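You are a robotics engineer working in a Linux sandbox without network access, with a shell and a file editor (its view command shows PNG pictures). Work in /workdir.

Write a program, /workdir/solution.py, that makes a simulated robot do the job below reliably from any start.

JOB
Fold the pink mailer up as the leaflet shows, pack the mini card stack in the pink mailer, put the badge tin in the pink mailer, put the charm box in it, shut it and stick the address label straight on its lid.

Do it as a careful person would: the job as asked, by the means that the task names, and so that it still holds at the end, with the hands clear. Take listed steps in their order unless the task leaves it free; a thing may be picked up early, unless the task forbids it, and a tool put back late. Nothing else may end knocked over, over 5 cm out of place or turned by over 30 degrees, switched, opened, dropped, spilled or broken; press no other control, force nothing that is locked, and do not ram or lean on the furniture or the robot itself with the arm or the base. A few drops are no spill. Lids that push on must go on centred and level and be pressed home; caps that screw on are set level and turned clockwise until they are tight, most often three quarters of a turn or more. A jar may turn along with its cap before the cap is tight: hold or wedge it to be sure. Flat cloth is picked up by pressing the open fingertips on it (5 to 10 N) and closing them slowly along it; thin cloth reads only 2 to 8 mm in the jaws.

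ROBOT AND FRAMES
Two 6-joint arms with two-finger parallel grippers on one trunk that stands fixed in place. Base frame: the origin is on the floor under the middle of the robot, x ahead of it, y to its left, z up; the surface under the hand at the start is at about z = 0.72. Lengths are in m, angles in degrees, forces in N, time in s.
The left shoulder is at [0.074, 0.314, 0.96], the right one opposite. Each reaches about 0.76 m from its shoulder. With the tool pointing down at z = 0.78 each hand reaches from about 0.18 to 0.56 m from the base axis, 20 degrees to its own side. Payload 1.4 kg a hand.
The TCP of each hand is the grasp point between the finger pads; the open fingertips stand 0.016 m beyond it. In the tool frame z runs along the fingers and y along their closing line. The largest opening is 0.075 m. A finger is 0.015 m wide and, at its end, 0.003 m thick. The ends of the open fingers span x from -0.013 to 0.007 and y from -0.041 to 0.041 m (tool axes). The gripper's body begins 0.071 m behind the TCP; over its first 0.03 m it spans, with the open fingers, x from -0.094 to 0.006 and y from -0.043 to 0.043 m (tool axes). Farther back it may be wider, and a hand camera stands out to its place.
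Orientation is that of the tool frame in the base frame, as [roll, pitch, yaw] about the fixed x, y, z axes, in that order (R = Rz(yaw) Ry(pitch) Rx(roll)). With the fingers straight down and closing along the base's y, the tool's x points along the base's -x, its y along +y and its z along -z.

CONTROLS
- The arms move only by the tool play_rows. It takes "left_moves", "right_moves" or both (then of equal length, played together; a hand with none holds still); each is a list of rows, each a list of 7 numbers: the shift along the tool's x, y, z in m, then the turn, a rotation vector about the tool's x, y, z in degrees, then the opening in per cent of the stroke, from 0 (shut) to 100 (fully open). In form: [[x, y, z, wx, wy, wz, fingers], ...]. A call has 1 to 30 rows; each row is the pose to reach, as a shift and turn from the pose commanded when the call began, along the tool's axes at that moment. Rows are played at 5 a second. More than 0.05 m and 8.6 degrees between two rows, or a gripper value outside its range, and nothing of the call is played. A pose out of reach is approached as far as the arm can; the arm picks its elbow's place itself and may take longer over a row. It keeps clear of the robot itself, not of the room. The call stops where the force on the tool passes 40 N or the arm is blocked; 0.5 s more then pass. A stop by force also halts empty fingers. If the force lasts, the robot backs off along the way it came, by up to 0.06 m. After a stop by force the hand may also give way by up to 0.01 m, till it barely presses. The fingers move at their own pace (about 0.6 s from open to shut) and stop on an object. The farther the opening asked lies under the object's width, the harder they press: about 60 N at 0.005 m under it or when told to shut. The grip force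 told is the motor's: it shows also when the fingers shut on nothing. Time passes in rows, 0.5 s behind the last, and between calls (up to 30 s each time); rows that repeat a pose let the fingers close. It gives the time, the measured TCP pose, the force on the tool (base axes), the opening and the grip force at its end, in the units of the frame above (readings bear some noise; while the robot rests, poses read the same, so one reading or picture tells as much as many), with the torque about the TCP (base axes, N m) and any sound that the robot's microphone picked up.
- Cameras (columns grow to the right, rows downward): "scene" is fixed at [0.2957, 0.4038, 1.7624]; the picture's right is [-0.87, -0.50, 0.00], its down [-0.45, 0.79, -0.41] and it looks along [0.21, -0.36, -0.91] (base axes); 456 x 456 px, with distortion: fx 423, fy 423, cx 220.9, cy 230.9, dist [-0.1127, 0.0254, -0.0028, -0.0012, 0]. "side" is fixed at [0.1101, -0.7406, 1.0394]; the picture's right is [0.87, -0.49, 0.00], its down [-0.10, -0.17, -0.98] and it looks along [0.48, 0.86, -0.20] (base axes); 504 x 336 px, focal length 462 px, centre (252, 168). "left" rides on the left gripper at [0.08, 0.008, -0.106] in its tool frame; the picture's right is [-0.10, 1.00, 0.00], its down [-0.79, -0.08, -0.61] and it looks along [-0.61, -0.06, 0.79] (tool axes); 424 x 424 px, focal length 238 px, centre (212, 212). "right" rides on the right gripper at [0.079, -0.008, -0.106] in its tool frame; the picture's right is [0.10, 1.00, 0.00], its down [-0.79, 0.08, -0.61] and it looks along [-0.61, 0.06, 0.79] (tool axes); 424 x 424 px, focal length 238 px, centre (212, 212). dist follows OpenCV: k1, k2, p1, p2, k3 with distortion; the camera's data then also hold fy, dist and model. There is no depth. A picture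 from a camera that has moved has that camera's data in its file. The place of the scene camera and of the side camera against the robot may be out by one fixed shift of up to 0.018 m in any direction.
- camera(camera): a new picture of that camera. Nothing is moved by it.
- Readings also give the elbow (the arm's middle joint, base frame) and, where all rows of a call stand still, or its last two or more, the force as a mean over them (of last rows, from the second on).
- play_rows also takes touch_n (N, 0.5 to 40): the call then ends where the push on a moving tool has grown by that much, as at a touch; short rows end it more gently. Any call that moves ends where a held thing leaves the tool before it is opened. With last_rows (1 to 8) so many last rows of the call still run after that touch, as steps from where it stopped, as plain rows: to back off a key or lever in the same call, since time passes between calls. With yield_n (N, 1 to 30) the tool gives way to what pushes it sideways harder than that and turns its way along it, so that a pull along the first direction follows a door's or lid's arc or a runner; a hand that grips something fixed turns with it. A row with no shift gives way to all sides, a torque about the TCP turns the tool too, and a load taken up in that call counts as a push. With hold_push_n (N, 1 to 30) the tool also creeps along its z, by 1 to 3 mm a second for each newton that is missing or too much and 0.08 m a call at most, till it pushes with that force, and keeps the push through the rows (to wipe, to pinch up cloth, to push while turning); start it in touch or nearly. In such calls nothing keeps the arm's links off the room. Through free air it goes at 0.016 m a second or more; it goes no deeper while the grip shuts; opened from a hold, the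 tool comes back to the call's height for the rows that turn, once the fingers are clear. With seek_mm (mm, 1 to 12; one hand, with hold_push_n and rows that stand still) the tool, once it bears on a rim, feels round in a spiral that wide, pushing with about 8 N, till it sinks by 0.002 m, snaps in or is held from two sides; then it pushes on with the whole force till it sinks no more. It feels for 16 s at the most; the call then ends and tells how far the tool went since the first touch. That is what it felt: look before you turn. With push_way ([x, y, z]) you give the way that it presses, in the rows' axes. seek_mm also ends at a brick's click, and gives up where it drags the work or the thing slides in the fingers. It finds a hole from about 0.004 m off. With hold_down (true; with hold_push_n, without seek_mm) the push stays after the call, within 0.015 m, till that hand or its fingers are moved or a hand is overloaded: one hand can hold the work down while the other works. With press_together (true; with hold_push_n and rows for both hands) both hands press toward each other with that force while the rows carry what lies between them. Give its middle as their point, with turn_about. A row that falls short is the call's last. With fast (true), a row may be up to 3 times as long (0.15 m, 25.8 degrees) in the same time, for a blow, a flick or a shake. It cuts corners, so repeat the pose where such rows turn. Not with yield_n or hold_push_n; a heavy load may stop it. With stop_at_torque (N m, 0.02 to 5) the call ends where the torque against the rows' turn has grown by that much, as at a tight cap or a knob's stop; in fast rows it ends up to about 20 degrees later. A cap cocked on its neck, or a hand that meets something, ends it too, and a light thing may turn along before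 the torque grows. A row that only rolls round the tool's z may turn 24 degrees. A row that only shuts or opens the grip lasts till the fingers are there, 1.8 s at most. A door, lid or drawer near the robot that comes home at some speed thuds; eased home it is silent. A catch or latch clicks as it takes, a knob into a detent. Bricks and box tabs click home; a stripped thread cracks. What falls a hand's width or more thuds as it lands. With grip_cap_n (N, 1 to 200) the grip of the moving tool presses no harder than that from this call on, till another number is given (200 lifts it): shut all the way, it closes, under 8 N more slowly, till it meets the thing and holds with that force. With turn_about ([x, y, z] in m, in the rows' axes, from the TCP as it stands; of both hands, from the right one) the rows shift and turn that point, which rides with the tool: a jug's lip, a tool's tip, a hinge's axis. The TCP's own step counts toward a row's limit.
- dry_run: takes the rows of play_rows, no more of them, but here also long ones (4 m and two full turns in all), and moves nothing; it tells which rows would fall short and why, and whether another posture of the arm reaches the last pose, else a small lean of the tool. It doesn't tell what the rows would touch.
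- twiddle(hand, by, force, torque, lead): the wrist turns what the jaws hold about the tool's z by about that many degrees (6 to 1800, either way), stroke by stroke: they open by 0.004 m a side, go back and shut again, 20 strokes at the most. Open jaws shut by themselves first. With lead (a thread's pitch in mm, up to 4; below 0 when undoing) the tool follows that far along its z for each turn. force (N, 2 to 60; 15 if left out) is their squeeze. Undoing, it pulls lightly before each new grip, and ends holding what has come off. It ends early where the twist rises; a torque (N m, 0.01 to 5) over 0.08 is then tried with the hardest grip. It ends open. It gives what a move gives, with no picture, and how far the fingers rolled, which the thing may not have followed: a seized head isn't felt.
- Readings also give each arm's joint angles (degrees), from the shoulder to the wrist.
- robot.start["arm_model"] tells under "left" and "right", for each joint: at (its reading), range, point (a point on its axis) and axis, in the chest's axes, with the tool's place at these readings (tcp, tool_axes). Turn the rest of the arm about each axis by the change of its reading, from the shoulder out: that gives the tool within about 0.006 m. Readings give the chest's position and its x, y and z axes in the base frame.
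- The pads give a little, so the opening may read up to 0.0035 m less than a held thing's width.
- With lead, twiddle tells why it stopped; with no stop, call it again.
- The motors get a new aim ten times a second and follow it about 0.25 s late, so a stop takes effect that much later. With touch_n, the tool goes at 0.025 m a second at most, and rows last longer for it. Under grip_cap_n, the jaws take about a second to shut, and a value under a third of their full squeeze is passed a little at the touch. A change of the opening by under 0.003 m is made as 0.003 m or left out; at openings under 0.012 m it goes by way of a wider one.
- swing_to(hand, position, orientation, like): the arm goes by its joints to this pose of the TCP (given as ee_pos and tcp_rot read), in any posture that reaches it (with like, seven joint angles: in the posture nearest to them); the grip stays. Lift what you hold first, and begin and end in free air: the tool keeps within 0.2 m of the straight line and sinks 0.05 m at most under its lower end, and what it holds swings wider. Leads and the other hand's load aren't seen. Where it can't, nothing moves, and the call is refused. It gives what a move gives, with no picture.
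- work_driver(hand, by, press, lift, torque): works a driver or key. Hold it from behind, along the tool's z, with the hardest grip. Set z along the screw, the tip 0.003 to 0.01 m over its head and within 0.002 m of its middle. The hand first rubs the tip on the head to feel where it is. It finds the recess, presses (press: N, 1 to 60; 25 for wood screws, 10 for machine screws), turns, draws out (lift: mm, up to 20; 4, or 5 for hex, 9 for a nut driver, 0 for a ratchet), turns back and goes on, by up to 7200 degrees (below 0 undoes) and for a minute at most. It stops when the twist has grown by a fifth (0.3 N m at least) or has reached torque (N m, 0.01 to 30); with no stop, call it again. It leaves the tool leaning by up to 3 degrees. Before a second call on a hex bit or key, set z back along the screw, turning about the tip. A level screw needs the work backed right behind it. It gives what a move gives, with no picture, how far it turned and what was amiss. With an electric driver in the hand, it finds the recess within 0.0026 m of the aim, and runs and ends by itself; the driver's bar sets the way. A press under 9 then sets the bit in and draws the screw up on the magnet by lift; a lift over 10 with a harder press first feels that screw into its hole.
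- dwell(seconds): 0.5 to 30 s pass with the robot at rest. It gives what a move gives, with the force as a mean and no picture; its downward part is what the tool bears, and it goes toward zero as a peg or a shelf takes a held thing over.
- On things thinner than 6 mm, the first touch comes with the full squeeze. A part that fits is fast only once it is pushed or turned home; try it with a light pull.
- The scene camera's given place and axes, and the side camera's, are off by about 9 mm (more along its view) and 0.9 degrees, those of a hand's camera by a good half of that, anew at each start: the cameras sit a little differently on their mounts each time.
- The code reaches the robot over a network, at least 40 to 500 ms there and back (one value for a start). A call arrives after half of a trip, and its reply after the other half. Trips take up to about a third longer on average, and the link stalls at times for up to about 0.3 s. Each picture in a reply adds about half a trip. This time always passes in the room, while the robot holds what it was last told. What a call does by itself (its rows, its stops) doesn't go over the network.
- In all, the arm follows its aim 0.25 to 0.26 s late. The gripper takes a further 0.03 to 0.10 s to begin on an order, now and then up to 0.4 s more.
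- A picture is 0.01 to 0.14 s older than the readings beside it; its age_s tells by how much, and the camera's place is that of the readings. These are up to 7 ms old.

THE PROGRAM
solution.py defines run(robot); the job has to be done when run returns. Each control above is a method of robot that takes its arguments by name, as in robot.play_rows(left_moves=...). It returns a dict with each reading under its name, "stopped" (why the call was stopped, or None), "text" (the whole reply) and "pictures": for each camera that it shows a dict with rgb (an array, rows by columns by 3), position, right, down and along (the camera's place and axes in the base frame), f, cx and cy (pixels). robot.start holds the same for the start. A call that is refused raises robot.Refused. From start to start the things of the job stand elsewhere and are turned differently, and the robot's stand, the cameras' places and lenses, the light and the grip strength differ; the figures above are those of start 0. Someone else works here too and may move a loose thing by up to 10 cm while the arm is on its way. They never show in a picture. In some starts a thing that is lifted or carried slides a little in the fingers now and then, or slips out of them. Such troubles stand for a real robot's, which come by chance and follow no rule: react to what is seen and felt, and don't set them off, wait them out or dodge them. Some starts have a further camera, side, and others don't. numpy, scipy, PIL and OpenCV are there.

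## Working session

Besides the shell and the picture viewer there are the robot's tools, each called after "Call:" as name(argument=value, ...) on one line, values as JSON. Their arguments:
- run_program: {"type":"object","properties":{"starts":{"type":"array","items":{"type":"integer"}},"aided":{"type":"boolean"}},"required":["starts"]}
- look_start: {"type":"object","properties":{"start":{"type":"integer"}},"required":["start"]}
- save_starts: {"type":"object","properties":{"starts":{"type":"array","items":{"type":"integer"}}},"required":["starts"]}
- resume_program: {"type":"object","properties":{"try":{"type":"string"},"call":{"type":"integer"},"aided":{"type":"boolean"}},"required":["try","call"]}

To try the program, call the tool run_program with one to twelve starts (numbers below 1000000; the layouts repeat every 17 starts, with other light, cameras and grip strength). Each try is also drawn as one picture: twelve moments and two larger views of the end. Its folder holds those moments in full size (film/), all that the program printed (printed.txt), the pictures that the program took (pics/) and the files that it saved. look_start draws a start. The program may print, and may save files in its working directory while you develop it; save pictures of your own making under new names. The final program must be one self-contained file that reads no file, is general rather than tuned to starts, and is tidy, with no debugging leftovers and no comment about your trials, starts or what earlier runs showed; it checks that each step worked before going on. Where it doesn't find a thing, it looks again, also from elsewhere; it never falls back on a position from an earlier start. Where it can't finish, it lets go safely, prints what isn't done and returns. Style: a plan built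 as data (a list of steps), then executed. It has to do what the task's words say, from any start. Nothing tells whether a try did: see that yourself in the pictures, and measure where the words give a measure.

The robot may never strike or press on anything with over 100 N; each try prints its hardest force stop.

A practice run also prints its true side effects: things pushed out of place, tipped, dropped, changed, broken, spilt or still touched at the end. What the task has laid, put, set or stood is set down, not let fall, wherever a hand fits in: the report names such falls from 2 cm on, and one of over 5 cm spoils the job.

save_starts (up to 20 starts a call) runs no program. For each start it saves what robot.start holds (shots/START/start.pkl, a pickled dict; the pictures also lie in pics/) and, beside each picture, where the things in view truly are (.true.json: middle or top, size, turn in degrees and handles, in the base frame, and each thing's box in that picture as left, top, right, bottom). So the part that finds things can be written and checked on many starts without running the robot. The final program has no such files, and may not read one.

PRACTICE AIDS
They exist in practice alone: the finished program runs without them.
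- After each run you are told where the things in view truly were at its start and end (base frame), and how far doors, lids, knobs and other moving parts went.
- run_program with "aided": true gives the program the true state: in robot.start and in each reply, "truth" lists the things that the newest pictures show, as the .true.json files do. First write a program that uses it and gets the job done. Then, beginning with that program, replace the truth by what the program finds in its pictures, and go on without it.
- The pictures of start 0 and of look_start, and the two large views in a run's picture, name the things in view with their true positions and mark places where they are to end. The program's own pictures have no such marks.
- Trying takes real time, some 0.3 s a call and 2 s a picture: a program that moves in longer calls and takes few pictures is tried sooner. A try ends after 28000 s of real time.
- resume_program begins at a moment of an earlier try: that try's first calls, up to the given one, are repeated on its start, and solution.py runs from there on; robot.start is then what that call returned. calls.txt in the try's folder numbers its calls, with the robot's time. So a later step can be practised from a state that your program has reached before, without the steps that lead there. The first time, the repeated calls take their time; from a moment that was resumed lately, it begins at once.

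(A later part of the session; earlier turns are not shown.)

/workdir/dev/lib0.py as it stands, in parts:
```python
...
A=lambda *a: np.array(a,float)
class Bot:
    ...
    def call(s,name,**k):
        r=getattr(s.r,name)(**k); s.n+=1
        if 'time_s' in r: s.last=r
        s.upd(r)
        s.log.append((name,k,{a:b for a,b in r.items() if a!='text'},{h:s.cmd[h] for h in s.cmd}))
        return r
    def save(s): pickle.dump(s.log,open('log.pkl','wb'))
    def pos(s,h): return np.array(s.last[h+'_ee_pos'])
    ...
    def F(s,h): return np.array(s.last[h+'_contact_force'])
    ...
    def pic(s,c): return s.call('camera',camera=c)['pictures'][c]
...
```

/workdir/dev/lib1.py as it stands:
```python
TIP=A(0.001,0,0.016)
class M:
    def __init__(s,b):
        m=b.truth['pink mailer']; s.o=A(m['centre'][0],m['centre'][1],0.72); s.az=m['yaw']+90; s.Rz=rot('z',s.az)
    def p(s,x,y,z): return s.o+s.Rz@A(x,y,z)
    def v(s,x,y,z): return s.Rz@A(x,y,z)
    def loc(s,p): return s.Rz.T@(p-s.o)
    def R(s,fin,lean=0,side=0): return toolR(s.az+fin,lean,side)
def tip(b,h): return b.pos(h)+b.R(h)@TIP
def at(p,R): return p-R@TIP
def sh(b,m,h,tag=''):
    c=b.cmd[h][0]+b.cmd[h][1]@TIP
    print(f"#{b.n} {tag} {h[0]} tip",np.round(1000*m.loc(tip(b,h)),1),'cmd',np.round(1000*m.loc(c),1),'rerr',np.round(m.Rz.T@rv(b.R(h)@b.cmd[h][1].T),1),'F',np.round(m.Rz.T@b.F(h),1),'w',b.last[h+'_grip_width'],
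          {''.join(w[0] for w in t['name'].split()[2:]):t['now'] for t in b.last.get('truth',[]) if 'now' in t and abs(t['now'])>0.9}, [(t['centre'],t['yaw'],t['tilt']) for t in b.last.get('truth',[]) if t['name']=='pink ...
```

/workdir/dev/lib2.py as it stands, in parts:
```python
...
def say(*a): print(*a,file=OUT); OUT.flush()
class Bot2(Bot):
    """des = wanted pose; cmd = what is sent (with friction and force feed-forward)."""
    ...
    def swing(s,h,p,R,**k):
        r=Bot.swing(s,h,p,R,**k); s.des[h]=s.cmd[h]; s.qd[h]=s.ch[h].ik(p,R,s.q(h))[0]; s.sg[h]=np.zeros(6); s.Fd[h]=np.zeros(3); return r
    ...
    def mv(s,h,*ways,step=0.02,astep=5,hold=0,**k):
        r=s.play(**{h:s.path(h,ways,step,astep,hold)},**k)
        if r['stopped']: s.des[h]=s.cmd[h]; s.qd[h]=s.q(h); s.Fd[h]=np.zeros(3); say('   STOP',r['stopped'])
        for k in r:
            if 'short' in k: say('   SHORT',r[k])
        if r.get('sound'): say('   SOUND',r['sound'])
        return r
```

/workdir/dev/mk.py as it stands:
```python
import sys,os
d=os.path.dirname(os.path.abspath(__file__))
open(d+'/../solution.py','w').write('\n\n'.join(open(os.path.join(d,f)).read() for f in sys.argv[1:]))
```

Call:
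run_program(starts=[0,17], aided=true)

```text
start 0: the program ran to its end; ended at 64 s after 46 calls; force stops 0; side effects: swap box is still touched; picture: runs/016_start0/film.png
truly, at the start (base frame, m): pink mailer middle [0.454, 0.009, 0.721], turned -91.0 degrees; mini card stack middle [0.682, 0.254, 0.734], turned -122.0 degrees; pink mailer inside top [0.458, 0.009, 0.723], turned -91.0 degrees; badge tin middle [0.597, 0.292, 0.734], turned -136.0 degrees; charm box middle [0.543, 0.369, 0.734], turned -131.0 degrees; address label middle [0.491, -0.324, 0.795], turned -122.0 degrees; pink mailer right front ear middle [0.372, -0.098, 0.721], turned to -0.0 degrees (shut 90.0, open 0.0); pink mailer front wall middle [0.372, 0.01, 0.721], turned to 0.0 degrees (shut 90.0, open 0.0); pink mailer right outer wall middle [0.453, -0.111, 0.721], turned to -0.0 degrees (shut 90.0, open 0.0); pink mailer left front ear middle [0.374, 0.117, 0.721], turned to -0.0 degrees (shut 90.0, open 0.0); pink mailer right wall top middle [0.453, -0.146, 0.721], turned to -0.0 degrees (shut 90.0, open 0.0); pink mailer right inner wall middle [0.453, -0.18, 0.721], turned to -0.0 degrees (shut 90.0, open 0.0); pink mailer left outer wall middle [0.455, 0.129, 0.721], turned to -0.0 degrees (shut 90.0, open 0.0); pink mailer right back ear middle [0.535, -0.099, 0.721], turned to 0.0 degrees (shut 90.0, open 0.0); pink mailer back wall middle [0.538, 0.008, 0.721], turned to -0.0 degrees (shut 90.0, open 0.0); pink mailer left wall top middle [0.456, 0.164, 0.721], turned to -0.0 degrees (shut 90.0, open 0.0)
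truly, at the end (base frame, m): 
truly, parts that move: pink mailer right front ear turns from 90 (shut) to 0 (open) degrees: -0 at the start, -0 to -0 on the way, 0 at the end; pink mailer front wall turns from 90 (shut) to 0 (open) degrees: 0 at the start, 0 to 4.1 on the way, 0.8 at the end; pink mailer right outer wall turns from 90 (shut) to 0 (open) degrees: -0 at the start, -0 to 9.4 on the way, 9.4 at the end; pink mailer left front ear turns from 90 (shut) to 0 (open) degrees: -0 at the start, -0 to -0 on the way, 0 at the end; pink mailer right wall top turns from 90 (shut) to 0 (open) degrees: -0 at the start, -0 to 18.5 on the way, 17.8 at the end; pink mailer right inner wall turns from 90 (shut) to 0 (open) degrees: -0 at the start, -0 to 32.8 on the way, 32.8 at the end; pink mailer left outer wall turns from 90 (shut) to 0 (open) degrees: -0 at the start, -0 to -0 on the way, 0 at the end; pink mailer right back ear turns from 90 (shut) to 0 (open) degrees: 0 at the start, 0 to 0 on the way, -0 at the end
real 173.12132024765015

start 17: the program ran to its end; ended at 65 s after 46 calls; force stops 0; side effects: swap box is still touched; picture: runs/016_start17/film.png
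truly, at the start (base frame, m): pink mailer middle [0.454, 0.009, 0.721], turned -91.0 degrees; mini card stack middle [0.682, 0.254, 0.734], turned -122.0 degrees; pink mailer inside top [0.458, 0.009, 0.723], turned -91.0 degrees; badge tin middle [0.597, 0.292, 0.734], turned -136.0 degrees; charm box middle [0.543, 0.369, 0.734], turned -131.0 degrees; address label middle [0.491, -0.324, 0.795], turned -122.0 degrees; pink mailer left front ear middle [0.374, 0.117, 0.721], turned to -0.0 degrees (shut 90.0, open 0.0); pink mailer left inner wall middle [0.456, 0.198, 0.721], turned to -0.0 degrees (shut 90.0, open 0.0); pink mailer left wall top middle [0.456, 0.164, 0.721], turned to -0.0 degrees (shut 90.0, open 0.0); pink mailer left outer wall middle [0.455, 0.129, 0.721], turned to -0.0 degrees (shut 90.0, open 0.0); pink mailer right front ear middle [0.372, -0.098, 0.721], turned to -0.0 degrees (shut 90.0, open 0.0); pink mailer front wall middle [0.372, 0.01, 0.721], turned to 0.0 degrees (shut 90.0, open 0.0); pink mailer right outer wall middle [0.453, -0.111, 0.721], turned to -0.0 degrees (shut 90.0, open 0.0); pink mailer left back ear middle [0.537, 0.116, 0.721], turned to 0.0 degrees (shut 90.0, open 0.0); pink mailer right wall top middle [0.453, -0.146, 0.721], turned to -0.0 degrees (shut 90.0, open 0.0); pink mailer right inner wall middle [0.453, -0.18, 0.721], turned to -0.0 degrees (shut 90.0, open 0.0)
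truly, at the end (base frame, m): pink mailer middle [0.454, 0.011, 0.721], turned -91.0 degrees; mini card stack middle [0.682, 0.254, 0.734], turned -122.0 degrees; pink mailer inside top [0.458, 0.011, 0.723], turned -91.0 degrees; badge tin middle [0.597, 0.292, 0.734], turned -136.0 degrees; charm box middle [0.543, 0.369, 0.734], turned -131.0 degrees; address label middle [0.439, -0.308, 0.72], turned -132.0 degrees; pink mailer right inner wall middle [0.451, -0.154, 0.784], turned to 5.2 degrees (shut 90.0, open 0.0); pink mailer right wall top middle [0.451, -0.133, 0.757], turned to 16.4 degrees (shut 90.0, open 0.0); pink mailer left outer wall middle [0.456, 0.131, 0.722], turned to 0.1 degrees (shut 90.0, open 0.0); pink mailer back wall middle [0.537, 0.01, 0.722], turned to 0.0 degrees (shut 90.0, open 0.0); pink mailer right outer wall middle [0.452, -0.104, 0.738], turned to 31.5 degrees (shut 90.0, open 0.0); pink mailer left back ear middle [0.537, 0.118, 0.722], turned to 0.0 degrees (shut 90.0, open 0.0); pink mailer front wall middle [0.371, 0.013, 0.722], turned to 0.4 degrees (shut 90.0, open 0.0); pink mailer left front ear middle [0.374, 0.12, 0.722], turned to 0.0 degrees (shut 90.0, open 0.0); pink mailer left wall top middle [0.456, 0.166, 0.722], turned to -0.0 degrees (shut 90.0, open 0.0); pink mailer right front ear middle [0.371, -0.095, 0.722], turned to 0.0 degrees (shut 90.0, open 0.0)
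truly, parts that move: pink mailer left front ear turns from 90 (shut) to 0 (open) degrees: -0 at the start, -0 to -0 on the way, 0 at the end; pink mailer left inner wall turns from 90 (shut) to 0 (open) degrees: -0 at the start, -0 to -0 on the way, -0 at the end; pink mailer left wall top turns from 90 (shut) to 0 (open) degrees: -0 at the start, -0 to -0 on the way, -0 at the end; pink mailer left outer wall turns from 90 (shut) to 0 (open) degrees: -0 at the start, -0 to 0.1 on the way, 0.1 at the end; pink mailer right front ear turns from 90 (shut) to 0 (open) degrees: -0 at the start, -0 to -0 on the way, 0 at the end; pink mailer front wall turns from 90 (shut) to 0 (open) degrees: 0 at the start, 0 to 5.4 on the way, 0.4 at the end; pink mailer right outer wall turns from 90 (shut) to 0 (open) degrees: -0 at the start, -0 to 69.1 on the way, 31.5 at the end; pink mailer left back ear turns from 90 (shut) to 0 (open) degrees: 0 at the start, 0 to 0 on the way, 0 at the end
real 179.75084352493286
```

```bash
cd /workdir && cat runs/016_start0/out.txt runs/016_start17/out.txt
```

```text
hold [0.0078 0.0449 0.0018] [-1.1  0.7 21.4]
#4 down u81.3 z-2.8 d80,-8.0 F3.3,6.4 [0.0]
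#5 in u56.9 z-2.3 d48,-2.8 F6.0,3.0 [0.0]
#6 up u56.7 z-1.0 d57,-0.3 F-0.3,-2.4 [1.0]
#7 up u56.5 z2.6 d57,2.7 F0.1,-1.6 [3.3]
#8 up u37.8 z16.3 d56,6.7 F-3.5,-0.9 [1.0]
#9 out u60.0 z35.7 d62,35.0 F-1.6,-1.0 [1.0]
#10 down u81.9 z-3.1 d80,-8.0 F4.0,6.5 [1.0]
#11 in u66.4 z-2.6 d48,-3.1 F6.4,5.6 [1.0]
#12 up u55.4 z3.1 d66,-0.6 F0.7,-2.7 [4.1]
#13 up u42.7 z12.3 d66,2.4 F0.1,-2.2 [0.8]
#14 up u31.0 z22.4 d66,6.4 F-1.1,-1.1 [0.8]
#15 out u61.4 z33.8 d62,35.0 F0.8,-1.4 [0.8]
#18 down u150.5 z-2.9 d150,-8.0 F1.9,5.3 [0.0, -0.0, -0.0]
#19 in u128.8 z-2.7 d118,-2.9 F5.9,5.6 [0.0, -0.0, 0.0]
#20 up u129.1 z-1.7 d129,-0.7 F1.5,-1.6 [0.2, -0.0, 0.0]
#21 up u129.0 z2.2 d129,2.3 F1.3,-1.1 [1.4, 0.7, 0.6]
#22 up u120.1 z9.2 d128,6.3 F0.3,-0.2 [0.6, 1.2, 1.1]
#23 up u117.9 z15.6 d128,11.3 F0.7,1.0 [0.6, 1.2, 1.1]
#24 up u118.4 z22.2 d127,19.3 F-1.1,2.7 [0.6, 1.2, 1.1]
#25 up u112.0 z47.6 d125,29.3 F-3.0,9.1 [0.6, 1.2, 1.1]
#26 out u132.2 z32.8 d132,35.0 F-0.2,-1.7 [0.6, 1.2, 1.1]
#27 down u150.6 z-2.7 d150,-8.0 F0.9,6.0 [0.6, 1.2, 1.1]
#28 in u137.4 z-2.8 d118,-2.7 F7.3,6.8 [0.6, 1.2, 1.1]
#29 up u129.6 z-0.9 d137,-0.8 F0.5,-2.1 [0.5, 1.2, 1.1]
#30 up u129.4 z3.2 d137,2.2 F0.7,-1.0 [2.2, 1.2, 1.1]
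#31 up u127.6 z7.8 d137,6.2 F1.4,-0.6 [3.8, 1.8, 1.5]
#32 up u125.8 z13.8 d137,11.2 F1.6,0.1 [4.1, 3.6, 3.5]
#33 up u124.7 z22.8 d136,19.2 F-0.3,1.0 [6.7, 4.4, 4.0]
#34 up u124.0 z29.8 d134,29.2 F-0.1,0.8 [7.9, 5.7, 5.3]
#35 fold u119.9 z35.8 d110,42.3 F4.5,-1.8 [8.7, 8.0, 7.4]
#36 fold u111.8 z39.7 d95,42.3 F7.9,3.5 [-0.0, 18.5, 20.7]
#37 fold u86.1 z47.5 d80,42.3 F2.6,2.6 [9.4, 17.8, 32.8]
#38 fold u71.3 z46.1 d65,42.3 F3.9,0.9 [9.4, 17.8, 32.8]
#39 fold u136.0 z15.6 d135,17.3 F-1.0,1.2 [9.4, 17.8, 32.8]
#40 fold u87.3 z17.0 d85,17.3 F2.1,-1.0 [9.4, 17.8, 32.8]
#41 fold u68.1 z23.3 d55,27.3 F6.1,0.4 [9.4, 17.8, 32.8]
#42 fold u62.0 z23.3 d25,37.3 F12.2,2.5 [9.4, 17.8, 32.8]
#43 fold u54.0 z18.0 d5,37.3 F15.4,5.4 [9.4, 17.8, 32.8]
#44 fold u107.9 z24.2 d105,27.3 F-0.2,0.7 [9.4, 17.8, 32.8]
hold [0.0095 0.0493 0.0017] [ 1.7  0.5 20.7]
#4 down u80.3 z-2.8 d80,-8.0 F3.7,5.2 [0.0]
#5 in u56.3 z-2.5 d48,-2.8 F7.7,5.2 [0.0]
#6 up u56.6 z-0.5 d56,-0.5 F-0.5,-1.5 [1.4]
#7 up u56.3 z2.5 d56,2.5 F2.2,-1.4 [3.5]
#8 up u35.9 z16.8 d56,6.5 F-1.4,0.4 [0.9]
#9 out u60.6 z36.0 d62,35.0 F-3.2,-1.3 [0.9]
#10 down u82.5 z-2.8 d80,-8.0 F2.7,7.0 [0.9]
#11 in u56.5 z-2.5 d48,-2.8 F6.0,4.2 [0.9]
#12 up u55.2 z1.5 d56,-0.5 F0.5,-2.6 [4.0]
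#13 up u55.0 z3.6 d56,2.5 F2.7,-3.1 [5.4]
#14 up u27.0 z20.4 d56,6.5 F-1.6,-2.2 [0.4]
#15 out u59.3 z37.6 d62,35.0 F0.7,-0.1 [0.4]
#18 down u150.3 z-3.1 d150,-8.0 F0.7,5.4 [0.0, -0.0, -0.0]
#19 in u128.5 z-2.8 d118,-3.1 F6.0,6.4 [0.0, -0.0, -0.0]
#20 up u129.2 z-1.9 d129,-0.8 F1.0,-0.7 [0.2, -0.0, -0.0]
#21 up u129.3 z1.9 d128,2.2 F1.8,-0.8 [1.3, 0.6, 0.4]
#22 up u124.9 z6.8 d128,6.2 F-0.1,-1.0 [0.5, 1.2, 1.0]
#23 up u118.2 z12.5 d128,11.2 F-1.5,0.5 [0.5, 1.2, 1.0]
#24 up u117.0 z21.8 d127,19.2 F-0.7,0.8 [0.5, 1.2, 1.0]
#25 up u110.9 z46.1 d125,29.2 F-2.4,7.6 [0.5, 1.2, 1.0]
#26 out u132.4 z34.0 d132,35.0 F1.8,-1.3 [0.5, 1.2, 1.0]
#27 down u151.6 z-2.9 d150,-8.0 F1.7,6.0 [0.5, 1.2, 1.0]
#28 in u128.8 z-2.5 d118,-2.9 F5.8,6.6 [0.1, 1.4, 1.6]
#29 up u128.8 z-1.3 d129,-0.5 F1.9,-0.7 [0.6, 1.4, 1.6]
#30 up u128.6 z1.6 d129,2.5 F1.2,-2.3 [1.8, 1.4, 1.6]
#31 up u127.1 z6.6 d129,6.5 F2.3,-0.7 [3.4, 2.2, 1.8]
#32 up u125.8 z10.8 d128,11.5 F2.9,1.1 [4.1, 3.1, 2.8]
#33 up u122.6 z20.5 d127,19.5 F1.1,1.7 [5.2, 6.2, 5.9]
#34 up u119.1 z32.0 d125,29.5 F0.4,0.6 [8.3, 7.6, 7.0]
#35 fold u114.4 z36.5 d102,42.1 F5.4,-1.3 [7.3, 12.3, 11.8]
#36 fold u96.3 z39.6 d87,42.1 F3.7,0.8 [7.3, 24.5, 17.1]
#37 fold u81.8 z39.2 d72,42.1 F4.7,-0.4 [3.0, 41.5, 18.0]
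#38 fold u65.1 z38.0 d57,42.1 F1.9,1.0 [21.8, 31.3, 10.7]
#39 fold u128.4 z14.1 d127,17.1 F-0.7,1.0 [6.7, 17.5, 6.1]
#40 fold u80.5 z16.9 d77,17.1 F4.2,-0.5 [4.0, 34.4, 14.4]
#41 fold u59.8 z21.9 d47,27.1 F4.9,0.4 [18.4, 33.2, 10.6]
#42 fold u40.6 z30.2 d17,37.1 F7.2,5.8 [39.2, 24.6, 5.3]
#43 fold u7.4 z27.6 d-3,37.1 F3.1,0.6 [69.1, 16.4, 5.2]
#44 fold u95.3 z26.7 d97,27.1 F-0.9,0.5 [31.5, 16.4, 5.2]
```

```bash
cd /workdir
cat > dev/e9.py <<'EOF'
def run(robot):
    b=Bot2(robot); t0=time.time(); m=M(b)
    H,W='left','right'
    RL=m.R(60,-20,0)
    b.swing(H,at(m.p(0.01,0.07,0.03),RL),RL)
    b.mv(H,(at(m.p(0.01,0.07,-0.003),RL),RL,60),(None,None,None,(0,0,-18)),step=0.008); say('hold',m.loc(tip(b,H)),b.F(H))
    off=A(0.007,0,0.016)
    names=['right outer wall','right wall top','right inner wall'];U=A(0,-1,0); V=A(1,0,0); v=-0.02; hinge=0.088; L=0.132
    def ang(n): return b.truth[n]['now']
    def pr(tag):
        if not any('right outer' in t['name'] for t in b.last.get('truth',[])): b.pic('side'); tag+='*'
        t=m.loc(b.pos(W)+b.R(W)@off); c=m.loc(b.des[W][0]+b.des[W][1]@off); F=m.Rz.T@b.F(W)
        say(f"#{b.n} {tag} u{1000*(t@U-hinge):.1f} z{1000*t[2]:.1f} d{1000*(c@U-hinge):.0f},{1000*c[2]:.1f} F{F@U:.1f},{F[2]:.1f}",[ang(n) for n in names])
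        return t@U-hinge,t[2]
    def P(u,z,lean,fi=0,fd=0,fin=-75):
        R=m.R(fin,lean); return (m.p(*(U*(hinge+u)+V*v+A(0,0,z)))-R@off,R,0,m.v(*(-U*fi+A(0,0,-fd))))
    p,R,_,_=P(L+0.022,0.03,6); b.swing(W,p,R)
    b.mv(W,P(L+0.022,0.02,6),P(L+0.018,-0.008,6),step=0.008); _,z0=pr('down')
    b.mv(W,P(L+0.016,z0,6,2,2),P(L-0.014,z0,6,2,2),step=0.008); ue,z1=pr('in')
    b.mv(W,P(ue,z1+0.002,6,4,0),P(ue,z1+0.008,6,4,0),P(ue+0.012,z1+0.007,6),step=0.005); pr('flick')
    b.mv(W,P(ue+0.012,z1,0,0,1),P(ue-0.003,z1,0,3,1),step=0.005); pr('in2')
    b.mv(W,P(ue-0.002,z1+0.012,-10,3,0),P(ue-0.008,z1+0.035,-30,3,0),step=0.006); pr('up')
    du=ue-L
    b.mv(W,P(du+0.09,z0+0.042,-30),step=0.012); pr('fold')
    b.mv(W,P(du+0.09,z0+0.012,-30),P(du+0.05,z0+0.014,-30),step=0.012); pr('under')
    def arc(a,r=0.04): return P(du+r*np.cos(np.radians(a)),z0+0.002+r*np.sin(np.radians(a)),np.interp(a,(30,90,130),(-30,-10,0)),fin=np.interp(a,(30,110),(-75,-40)))
    cur=20
    for a,hold in ((95,0),(95,0),(95,6),(125,0),(150,0),(175,0),(190,0),(190,6)):
        b.mv(W,*[arc(x) for x in list(np.arange(cur,a,20))+[a]],step=0.015,astep=7); pr('to%d'%a)
        if hold: b.call('dwell',seconds=hold); pr('held')
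        cur=a*0.5-25
        b.mv(W,*[arc(x) for x in list(np.arange(a,cur,-25))[1:]+[cur]],step=0.02,astep=7); pr('rel')
    b.call('dwell',seconds=8); pr('wait')
    b.pic('side'); b.pic('right')
    print('real',time.time()-t0)
    b.save()
EOF
python3 dev/mk.py lib0.py kin.py lib1.py lib2.py e9.py
```

```text
(no output)
```

Call:
run_program(starts=[6,23], aided=true)

```text
start 6: the program ran to its end; ended at 83 s after 31 calls; force stops 1, the hardest at 40 N; side effects: swap box is still touched; picture: runs/017_start6/film.png
truly, at the start (base frame, m): pink mailer middle [0.379, 0.035, 0.721], turned -98.0 degrees; mini card stack middle [0.535, 0.41, 0.734], turned 20.0 degrees; pink mailer inside top [0.383, 0.034, 0.723], turned -98.0 degrees; badge tin middle [0.579, 0.329, 0.734], turned 6.0 degrees; charm box middle [0.576, 0.234, 0.734], turned 11.0 degrees; address label middle [0.458, -0.385, 0.795], turned -66.0 degrees; pink mailer right front ear middle [0.284, -0.061, 0.721], turned to -0.0 degrees (shut 90.0, open 0.0); pink mailer front wall middle [0.297, 0.046, 0.721], turned to 0.0 degrees (shut 90.0, open 0.0); pink mailer right outer wall middle [0.363, -0.084, 0.721], turned to -0.0 degrees (shut 90.0, open 0.0); pink mailer right wall top middle [0.358, -0.118, 0.721], turned to -0.0 degrees (shut 90.0, open 0.0); pink mailer right inner wall middle [0.354, -0.152, 0.721], turned to -0.0 degrees (shut 90.0, open 0.0); pink mailer right back ear middle [0.445, -0.082, 0.721], turned to 0.0 degrees (shut 90.0, open 0.0); pink mailer back wall middle [0.461, 0.024, 0.721], turned to -0.0 degrees (shut 90.0, open 0.0); pink mailer left front ear middle [0.312, 0.152, 0.721], turned to -0.0 degrees (shut 90.0, open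 0.0); pink mailer left outer wall middle [0.395, 0.154, 0.721], turned to -0.0 degrees (shut 90.0, open 0.0); pink mailer right lid wing middle [0.528, -0.086, 0.721], turned to 0.0 degrees (shut 90.0, open 0.0)
truly, at the end (base frame, m): pink mailer middle [0.387, 0.098, 0.721], turned -103.0 degrees; mini card stack middle [0.544, 0.425, 0.734], turned 22.0 degrees; pink mailer inside top [0.391, 0.097, 0.723], turned -103.0 degrees; badge tin middle [0.591, 0.345, 0.734], turned 8.0 degrees; charm box middle [0.59, 0.25, 0.734], turned 13.0 degrees; address label middle [0.458, -0.385, 0.795], turned -66.0 degrees; pink mailer right inner wall middle [0.353, -0.048, 0.753], turned to 92.1 degrees (shut 90.0, open 0.0); pink mailer right wall top middle [0.352, -0.053, 0.722], turned to 12.3 degrees (shut 90.0, open 0.0); pink mailer back wall middle [0.468, 0.08, 0.721], turned to 0.0 degrees (shut 90.0, open 0.0); pink mailer right outer wall middle [0.36, -0.019, 0.721], turned to 0.0 degrees (shut 90.0, open 0.0); pink mailer left outer wall middle [0.413, 0.215, 0.722], turned to 0.0 degrees (shut 90.0, open 0.0); pink mailer front wall middle [0.306, 0.117, 0.722], turned to 0.1 degrees (shut 90.0, open 0.0); pink mailer left back ear middle [0.49, 0.185, 0.722], turned to 0.7 degrees (shut 90.0, open 0.0); pink mailer right back ear middle [0.442, -0.025, 0.722], turned to 0.2 degrees (shut 90.0, open 0.0); pink mailer right front ear middle [0.283, 0.012, 0.722], turned to 0.2 degrees (shut 90.0, open 0.0); pink mailer left front ear middle [0.331, 0.221, 0.722], turned to 0.2 degrees (shut 90.0, open 0.0)
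truly, parts that move: pink mailer right front ear turns from 90 (shut) to 0 (open) degrees: -0 at the start, -0 to 0.2 on the way, 0.2 at the end; pink mailer front wall turns from 90 (shut) to 0 (open) degrees: 0 at the start, 0 to 0.1 on the way, 0.1 at the end; pink mailer right outer wall turns from 90 (shut) to 0 (open) degrees: -0 at the start, -0.1 to 10.7 on the way, 0 at the end; pink mailer right wall top turns from 90 (shut) to 0 (open) degrees: -0 at the start, -0 to 25.8 on the way, 12.3 at the end; pink mailer right inner wall turns from 90 (shut) to 0 (open) degrees: -0 at the start, -0 to 154.3 on the way, 92.1 at the end; pink mailer right back ear turns from 90 (shut) to 0 (open) degrees: 0 at the start, 0 to 0.2 on the way, 0.2 at the end; pink mailer back wall turns from 90 (shut) to 0 (open) degrees: -0 at the start, -0 to -0 on the way, 0 at the end; pink mailer left front ear turns from 90 (shut) to 0 (open) degrees: -0 at the start, -0 to 0.2 on the way, 0.2 at the end
   STOP stopped in row 6 (right hand): the force on the tool passed its limit at 40 N (the readings are from after the stop); the commanded pose is now the measured one
real 191.19293594360352

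start 23: the program ran to its end; ended at 76 s after 31 calls; force stops 0; side effects: swap box is still touched; picture: runs/017_start23/film.png
truly, at the start (base frame, m): pink mailer middle [0.379, 0.035, 0.721], turned -98.0 degrees; mini card stack middle [0.535, 0.41, 0.734], turned 20.0 degrees; pink mailer inside top [0.383, 0.034, 0.723], turned -98.0 degrees; badge tin middle [0.579, 0.329, 0.734], turned 6.0 degrees; charm box middle [0.576, 0.234, 0.734], turned 11.0 degrees; address label middle [0.458, -0.385, 0.795], turned -66.0 degrees; pink mailer right front ear middle [0.284, -0.061, 0.721], turned to -0.0 degrees (shut 90.0, open 0.0); pink mailer front wall middle [0.297, 0.046, 0.721], turned to 0.0 degrees (shut 90.0, open 0.0); pink mailer right outer wall middle [0.363, -0.084, 0.721], turned to -0.0 degrees (shut 90.0, open 0.0); pink mailer right wall top middle [0.358, -0.118, 0.721], turned to -0.0 degrees (shut 90.0, open 0.0); pink mailer right inner wall middle [0.354, -0.152, 0.721], turned to -0.0 degrees (shut 90.0, open 0.0); pink mailer right back ear middle [0.445, -0.082, 0.721], turned to 0.0 degrees (shut 90.0, open 0.0); pink mailer back wall middle [0.461, 0.024, 0.721], turned to -0.0 degrees (shut 90.0, open 0.0); pink mailer left front ear middle [0.312, 0.152, 0.721], turned to -0.0 degrees (shut 90.0, open 0.0); pink mailer left outer wall middle [0.395, 0.154, 0.721], turned to -0.0 degrees (shut 90.0, open 0.0); pink mailer right lid wing middle [0.528, -0.086, 0.721], turned to 0.0 degrees (shut 90.0, open 0.0)
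truly, at the end (base frame, m): pink mailer middle [0.376, 0.038, 0.721], turned -100.0 degrees; mini card stack middle [0.535, 0.41, 0.734], turned 20.0 degrees; pink mailer inside top [0.38, 0.038, 0.723], turned -100.0 degrees; badge tin middle [0.579, 0.329, 0.734], turned 6.0 degrees; charm box middle [0.576, 0.234, 0.734], turned 11.0 degrees; address label middle [0.458, -0.385, 0.795], turned -66.0 degrees; pink mailer right wall top middle [0.36, -0.054, 0.788], turned to 24.2 degrees (shut 90.0, open 0.0); pink mailer right outer wall middle [0.36, -0.052, 0.753], turned to 83.9 degrees (shut 90.0, open 0.0); pink mailer left outer wall middle [0.397, 0.157, 0.722], turned to 0.1 degrees (shut 90.0, open 0.0); pink mailer right inner wall middle [0.362, -0.04, 0.818], turned to 6.8 degrees (shut 90.0, open 0.0); pink mailer left back ear middle [0.475, 0.13, 0.722], turned to 0.1 degrees (shut 90.0, open 0.0); pink mailer left wall top middle [0.403, 0.191, 0.722], turned to -0.0 degrees (shut 90.0, open 0.0); pink mailer right front ear middle [0.277, -0.053, 0.722], turned to 0.0 degrees (shut 90.0, open 0.0); pink mailer left front ear middle [0.315, 0.159, 0.722], turned to 0.0 degrees (shut 90.0, open 0.0); pink mailer right back ear middle [0.438, -0.082, 0.722], turned to 0.0 degrees (shut 90.0, open 0.0); pink mailer back wall middle [0.458, 0.024, 0.721], turned to 0.0 degrees (shut 90.0, open 0.0)
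truly, parts that move: pink mailer right front ear turns from 90 (shut) to 0 (open) degrees: -0 at the start, -0 to -0 on the way, 0 at the end; pink mailer front wall turns from 90 (shut) to 0 (open) degrees: 0 at the start, 0 to 0 on the way, -0 at the end; pink mailer right outer wall turns from 90 (shut) to 0 (open) degrees: -0 at the start, -0 to 141.1 on the way, 83.9 at the end; pink mailer right wall top turns from 90 (shut) to 0 (open) degrees: -0 at the start, -0 to 51.3 on the way, 24.2 at the end; pink mailer right inner wall turns from 90 (shut) to 0 (open) degrees: -0 at the start, -0 to 17.9 on the way, 6.8 at the end; pink mailer right back ear turns from 90 (shut) to 0 (open) degrees: 0 at the start, 0 to 0 on the way, 0 at the end; pink mailer back wall turns from 90 (shut) to 0 (open) degrees: -0 at the start, -0 to 0.3 on the way, 0 at the end; pink mailer left front ear turns from 90 (shut) to 0 (open) degrees: -0 at the start, -0 to -0 on the way, 0 at the end
real 173.79151439666748
```

```bash
cd /workdir && cat runs/017_start6/out.txt runs/017_start23/out.txt
```

```text
hold [0.0085 0.0688 0.0012] [-1.8  2.9 19.4]
   STOP stopped in row 6 (right hand): the force on the tool passed its limit at 40 N (the readings are from after the stop); the commanded pose is now the measured one
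#4 down u152.7 z-0.9 d153,-0.9 F-0.6,-0.2 [-0.0, -0.0, -0.0]
#5 in u135.1 z-0.9 d118,-0.9 F8.0,9.3 [-0.0, -0.0, -0.0]
#6 flick u146.1 z5.3 d147,6.1 F-0.8,-1.5 [0.4, 0.9, 0.7]
#7 in2 u129.6 z-1.0 d132,-0.9 F2.9,5.1 [0.3, 0.8, 0.6]
#8 up u125.0 z33.3 d127,34.1 F0.3,0.9 [10.7, 6.7, 6.0]
#9 fold u98.4 z39.6 d93,41.1 F3.5,0.2 [8.5, 18.8, 14.1]
#10 under u75.2 z3.0 d53,13.1 F13.5,9.0 [0.0, 10.1, 6.4]
#11 to95 u9.3 z43.0 d-0,40.9 F3.1,2.6 [-0.0, 17.0, 67.3]
#12 rel u39.2 z15.1 d40,16.4 F-1.0,0.2 [1.3, 7.5, 33.7]
#13 to95 u3.2 z40.7 d-0,40.9 F4.5,1.6 [6.1, 17.7, 67.8]
#14 rel u40.6 z13.9 d40,16.4 F-0.8,1.6 [0.8, 7.1, 34.1]
#15 to95 u3.7 z41.1 d-0,40.9 F3.4,0.9 [5.9, 17.2, 67.9]
#16 held u2.9 z40.8 d-0,40.9 F3.0,1.1 [5.7, 17.1, 68.9]
#17 rel u39.5 z15.3 d40,16.4 F0.2,1.1 [0.8, 7.1, 38.3]
#18 to125 u-11.0 z32.5 d-20,33.8 F4.5,1.3 [0.0, 18.1, 96.4]
#19 rel u33.0 z25.7 d35,25.4 F0.6,1.2 [0.9, 7.1, 47.9]
#20 to150 u-26.5 z23.2 d-31,21.1 F4.0,2.5 [-0.0, 16.8, 128.9]
#21 rel u27.8 z30.0 d29,31.7 F-1.7,-1.6 [0.9, 7.2, 65.7]
#22 to175 u-33.9 z8.7 d-37,4.6 F3.8,4.0 [-0.0, 19.6, 154.3]
#23 rel u21.2 z35.5 d22,36.5 F-2.4,-1.2 [0.0, 7.3, 80.4]
#24 to190 u-36.1 z5.3 d-36,-5.9 F2.2,7.3 [-0.1, 25.8, 154.2]
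#25 rel u16.0 z37.2 d17,38.7 F-1.8,-2.2 [0.0, 9.8, 85.3]
#26 to190 u-36.2 z5.3 d-36,-5.9 F4.6,8.2 [-0.1, 25.8, 154.2]
#27 held u-36.1 z5.3 d-36,-5.9 F3.6,7.8 [-0.1, 25.8, 154.2]
#28 rel u16.2 z37.3 d17,38.7 F-0.8,-1.2 [0.0, 12.3, 92.1]
#29 wait u16.6 z37.3 d17,38.7 F-1.3,-1.6 [0.0, 12.3, 92.1]
hold [0.0056 0.0694 0.0011] [-2.4  1.8 18.3]
#4 down u151.0 z-1.9 d150,-8.0 F2.5,10.4 [-0.0, -0.0, -0.0]
#5 in u129.7 z-0.9 d118,-1.9 F5.4,5.5 [-0.0, -0.0, -0.0]
#6 flick u142.2 z5.0 d142,6.1 F-1.1,-1.4 [0.5, 1.0, 0.8]
#7 in2 u129.5 z-0.9 d127,-0.9 F4.0,1.5 [-0.0, 0.7, 0.7]
#8 up u122.5 z31.9 d122,34.1 F1.5,1.4 [11.2, 7.5, 6.9]
#9 fold u92.7 z39.0 d88,40.1 F2.8,-0.6 [9.7, 26.7, 17.1]
#10 under u61.6 z4.2 d48,12.1 F7.1,2.5 [8.9, 39.6, 17.9]
#11 to95 u31.5 z44.3 d-6,39.9 F9.4,8.5 [51.9, 46.1, 8.2]
#12 rel u56.3 z3.2 d35,15.4 F6.8,5.9 [8.1, 51.3, 11.8]
#13 to95 u5.5 z40.0 d-6,39.9 F4.2,2.8 [79.7, 25.3, 7.2]
#14 rel u34.9 z13.8 d35,15.4 F-1.1,1.5 [38.4, 24.8, 7.0]
#15 to95 u0.4 z39.7 d-6,39.9 F3.6,1.5 [84.3, 24.8, 7.0]
#16 held u-0.2 z39.6 d-6,39.9 F3.0,1.5 [84.7, 24.8, 7.0]
#17 rel u35.3 z15.7 d35,15.4 F-0.5,0.5 [46.6, 24.7, 7.0]
#18 to125 u-15.3 z32.3 d-25,32.8 F4.5,0.3 [104.5, 24.5, 6.9]
#19 rel u28.8 z24.2 d29,24.4 F0.7,1.1 [51.1, 24.5, 6.9]
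#20 to150 u-30.7 z22.1 d-37,20.1 F4.5,4.4 [138.3, 24.4, 6.9]
#21 rel u24.9 z28.8 d23,30.7 F-1.4,-1.0 [69.1, 24.4, 6.9]
#22 to175 u-31.8 z19.8 d-42,3.5 F7.8,11.7 [140.5, 24.3, 6.9]
#23 rel u15.9 z36.0 d16,35.5 F-1.9,-2.1 [74.1, 24.3, 6.9]
#24 to190 u-33.1 z19.8 d-42,-6.9 F6.7,14.3 [141.1, 24.3, 6.9]
#25 rel u11.9 z36.2 d11,37.6 F-1.0,-0.6 [78.1, 24.2, 6.9]
#26 to190 u-31.4 z18.3 d-42,-6.9 F9.2,17.5 [141.1, 24.2, 6.9]
#27 held u-31.3 z18.3 d-42,-6.9 F6.0,15.9 [141.1, 24.2, 6.8]
#28 rel u11.1 z36.2 d11,37.6 F-1.2,0.1 [84.0, 24.2, 6.8]
#29 wait u11.6 z36.3 d11,37.6 F-1.6,-0.7 [83.9, 24.2, 6.8]
```

```bash
cd /workdir
cat > dev/e10.py <<'EOF'
def run(robot):
    b=Bot2(robot); t0=time.time(); m=M(b); print('T0',t0)
    H,W='left','right'
    RL=m.R(60,-10,0)
    b.swing(H,at(m.p(0.025,0.045,0.03),RL),RL)
    b.mv(H,(at(m.p(0.025,0.045,-0.003),RL),RL,30),(None,None,None,(0,0,-18)),step=0.006); say('hold',m.loc(tip(b,H)),b.F(H))
    off=A(0.007,0,0.016)
    names=['front wall'];U=A(-1,0,0); V=A(0,1,0); v=-0.05; hinge=0.0515; L=0.062
    def ang(n='front wall'): return b.truth[n]['now']
    def pr(tag):
        if not any(names[0] in t['name'] for t in b.last.get('truth',[])): b.pic('side'); tag+='*'
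        t=m.loc(b.pos(W)+b.R(W)@off); c=m.loc(b.des[W][0]+b.des[W][1]@off); F=m.Rz.T@b.F(W)
        say(f"#{b.n} {tag} u{1000*(t@U-hinge):.1f} z{1000*t[2]:.1f} d{1000*(c@U-hinge):.0f},{1000*c[2]:.1f} F{F@U:.1f},{F[2]:.1f}",[ang(n) for n in names])
        return t@U-hinge,t[2]
    def P(u,z,lean,fi=0,fd=0,fin=160):
        R=m.R(fin,lean); return (m.p(*(U*(hinge+u)+V*v+A(0,0,z)))-R@off,R,0,m.v(*(-U*fi+A(0,0,-fd))))
    p,R,_,_=P(L+0.018,0.02,3); b.swing(W,p,R)
    b.mv(W,P(L+0.016,0.01,3),P(L+0.014,-0.007,3),step=0.004); _,z0=pr('down')
    b.mv(W,P(L+0.012,z0,3,2,2),P(L-0.014,z0,3,2,2),step=0.008); ue,z1=pr('in')
    for l0,l1,push in ((0,-8,3),(-4,-12,3),(0,-8,6),(4,-4,3),(-4,-12,6)):
        b.mv(W,P(ue+0.006,z1,l0,0,1.5),P(ue-0.002,z1,l0,push,1.5),step=0.005); pr('set %d %d'%(l0,push))
        b.mv(W,P(ue-0.006,z1+0.025,l1,push,0),step=0.05,astep=8.5); pr('flick')
        b.mv(W,P(ue+0.015,z1+0.02,0),P(ue+0.012,z1+0.004,0),step=0.015); pr('out')
        if ang()>2.5: break
    else: return
    b.mv(W,P(ue+0.008,z1,0,0,1),P(ue-0.003,z1,0,3,1),step=0.005); pr('in2')
    b.mv(W,P(ue-0.002,z1+0.012,-10,3,0),P(ue-0.008,z1+0.030,-25,3,0),step=0.008); pr('up')
    du=ue-L
    def arc(a,r=0.04): return P(du+r*np.cos(np.radians(a)),z0+0.002+r*np.sin(np.radians(a)),np.interp(a,(30,90,130),(-25,-10,0)),fin=np.interp(a,(30,110),(160,120)))
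    b.mv(W,*[arc(x) for x in (45,70,95,120,140,160)],step=0.015,astep=7); pr('160')
    b.mv(W,arc(185),step=0.006); pr('flat')
    b.mv(W,*[arc(x) for x in (150,120,90,60)],step=0.02,astep=7); pr('rel')
    Q=lambda u,z: P(du+u,z0+z,0,fin=120)
    b.mv(W,Q(0.03,0.085),Q(-0.025,0.085),Q(-0.025,0.045),step=0.025); pr('behind')
    for a in (60,30,3):
        b.mv(W,*[Q(0.045*np.cos(np.radians(x))-0.012*np.sin(np.radians(x)),0.045*np.sin(np.radians(x))) for x in range(90,a-1,-29)],step=0.012); pr('back%d'%a)
        b.mv(W,*[Q(0.045*np.cos(np.radians(x))-0.012*np.sin(np.radians(x)),0.045*np.sin(np.radians(x))) for x in (45,75,110) if x>a],step=0.02); pr('rel')
    b.pic('side'); b.pic('right')
    print('real',time.time()-t0)
    b.save()
EOF
python3 dev/mk.py lib0.py kin.py lib1.py lib2.py e10.py
```

```text
(no output)
```

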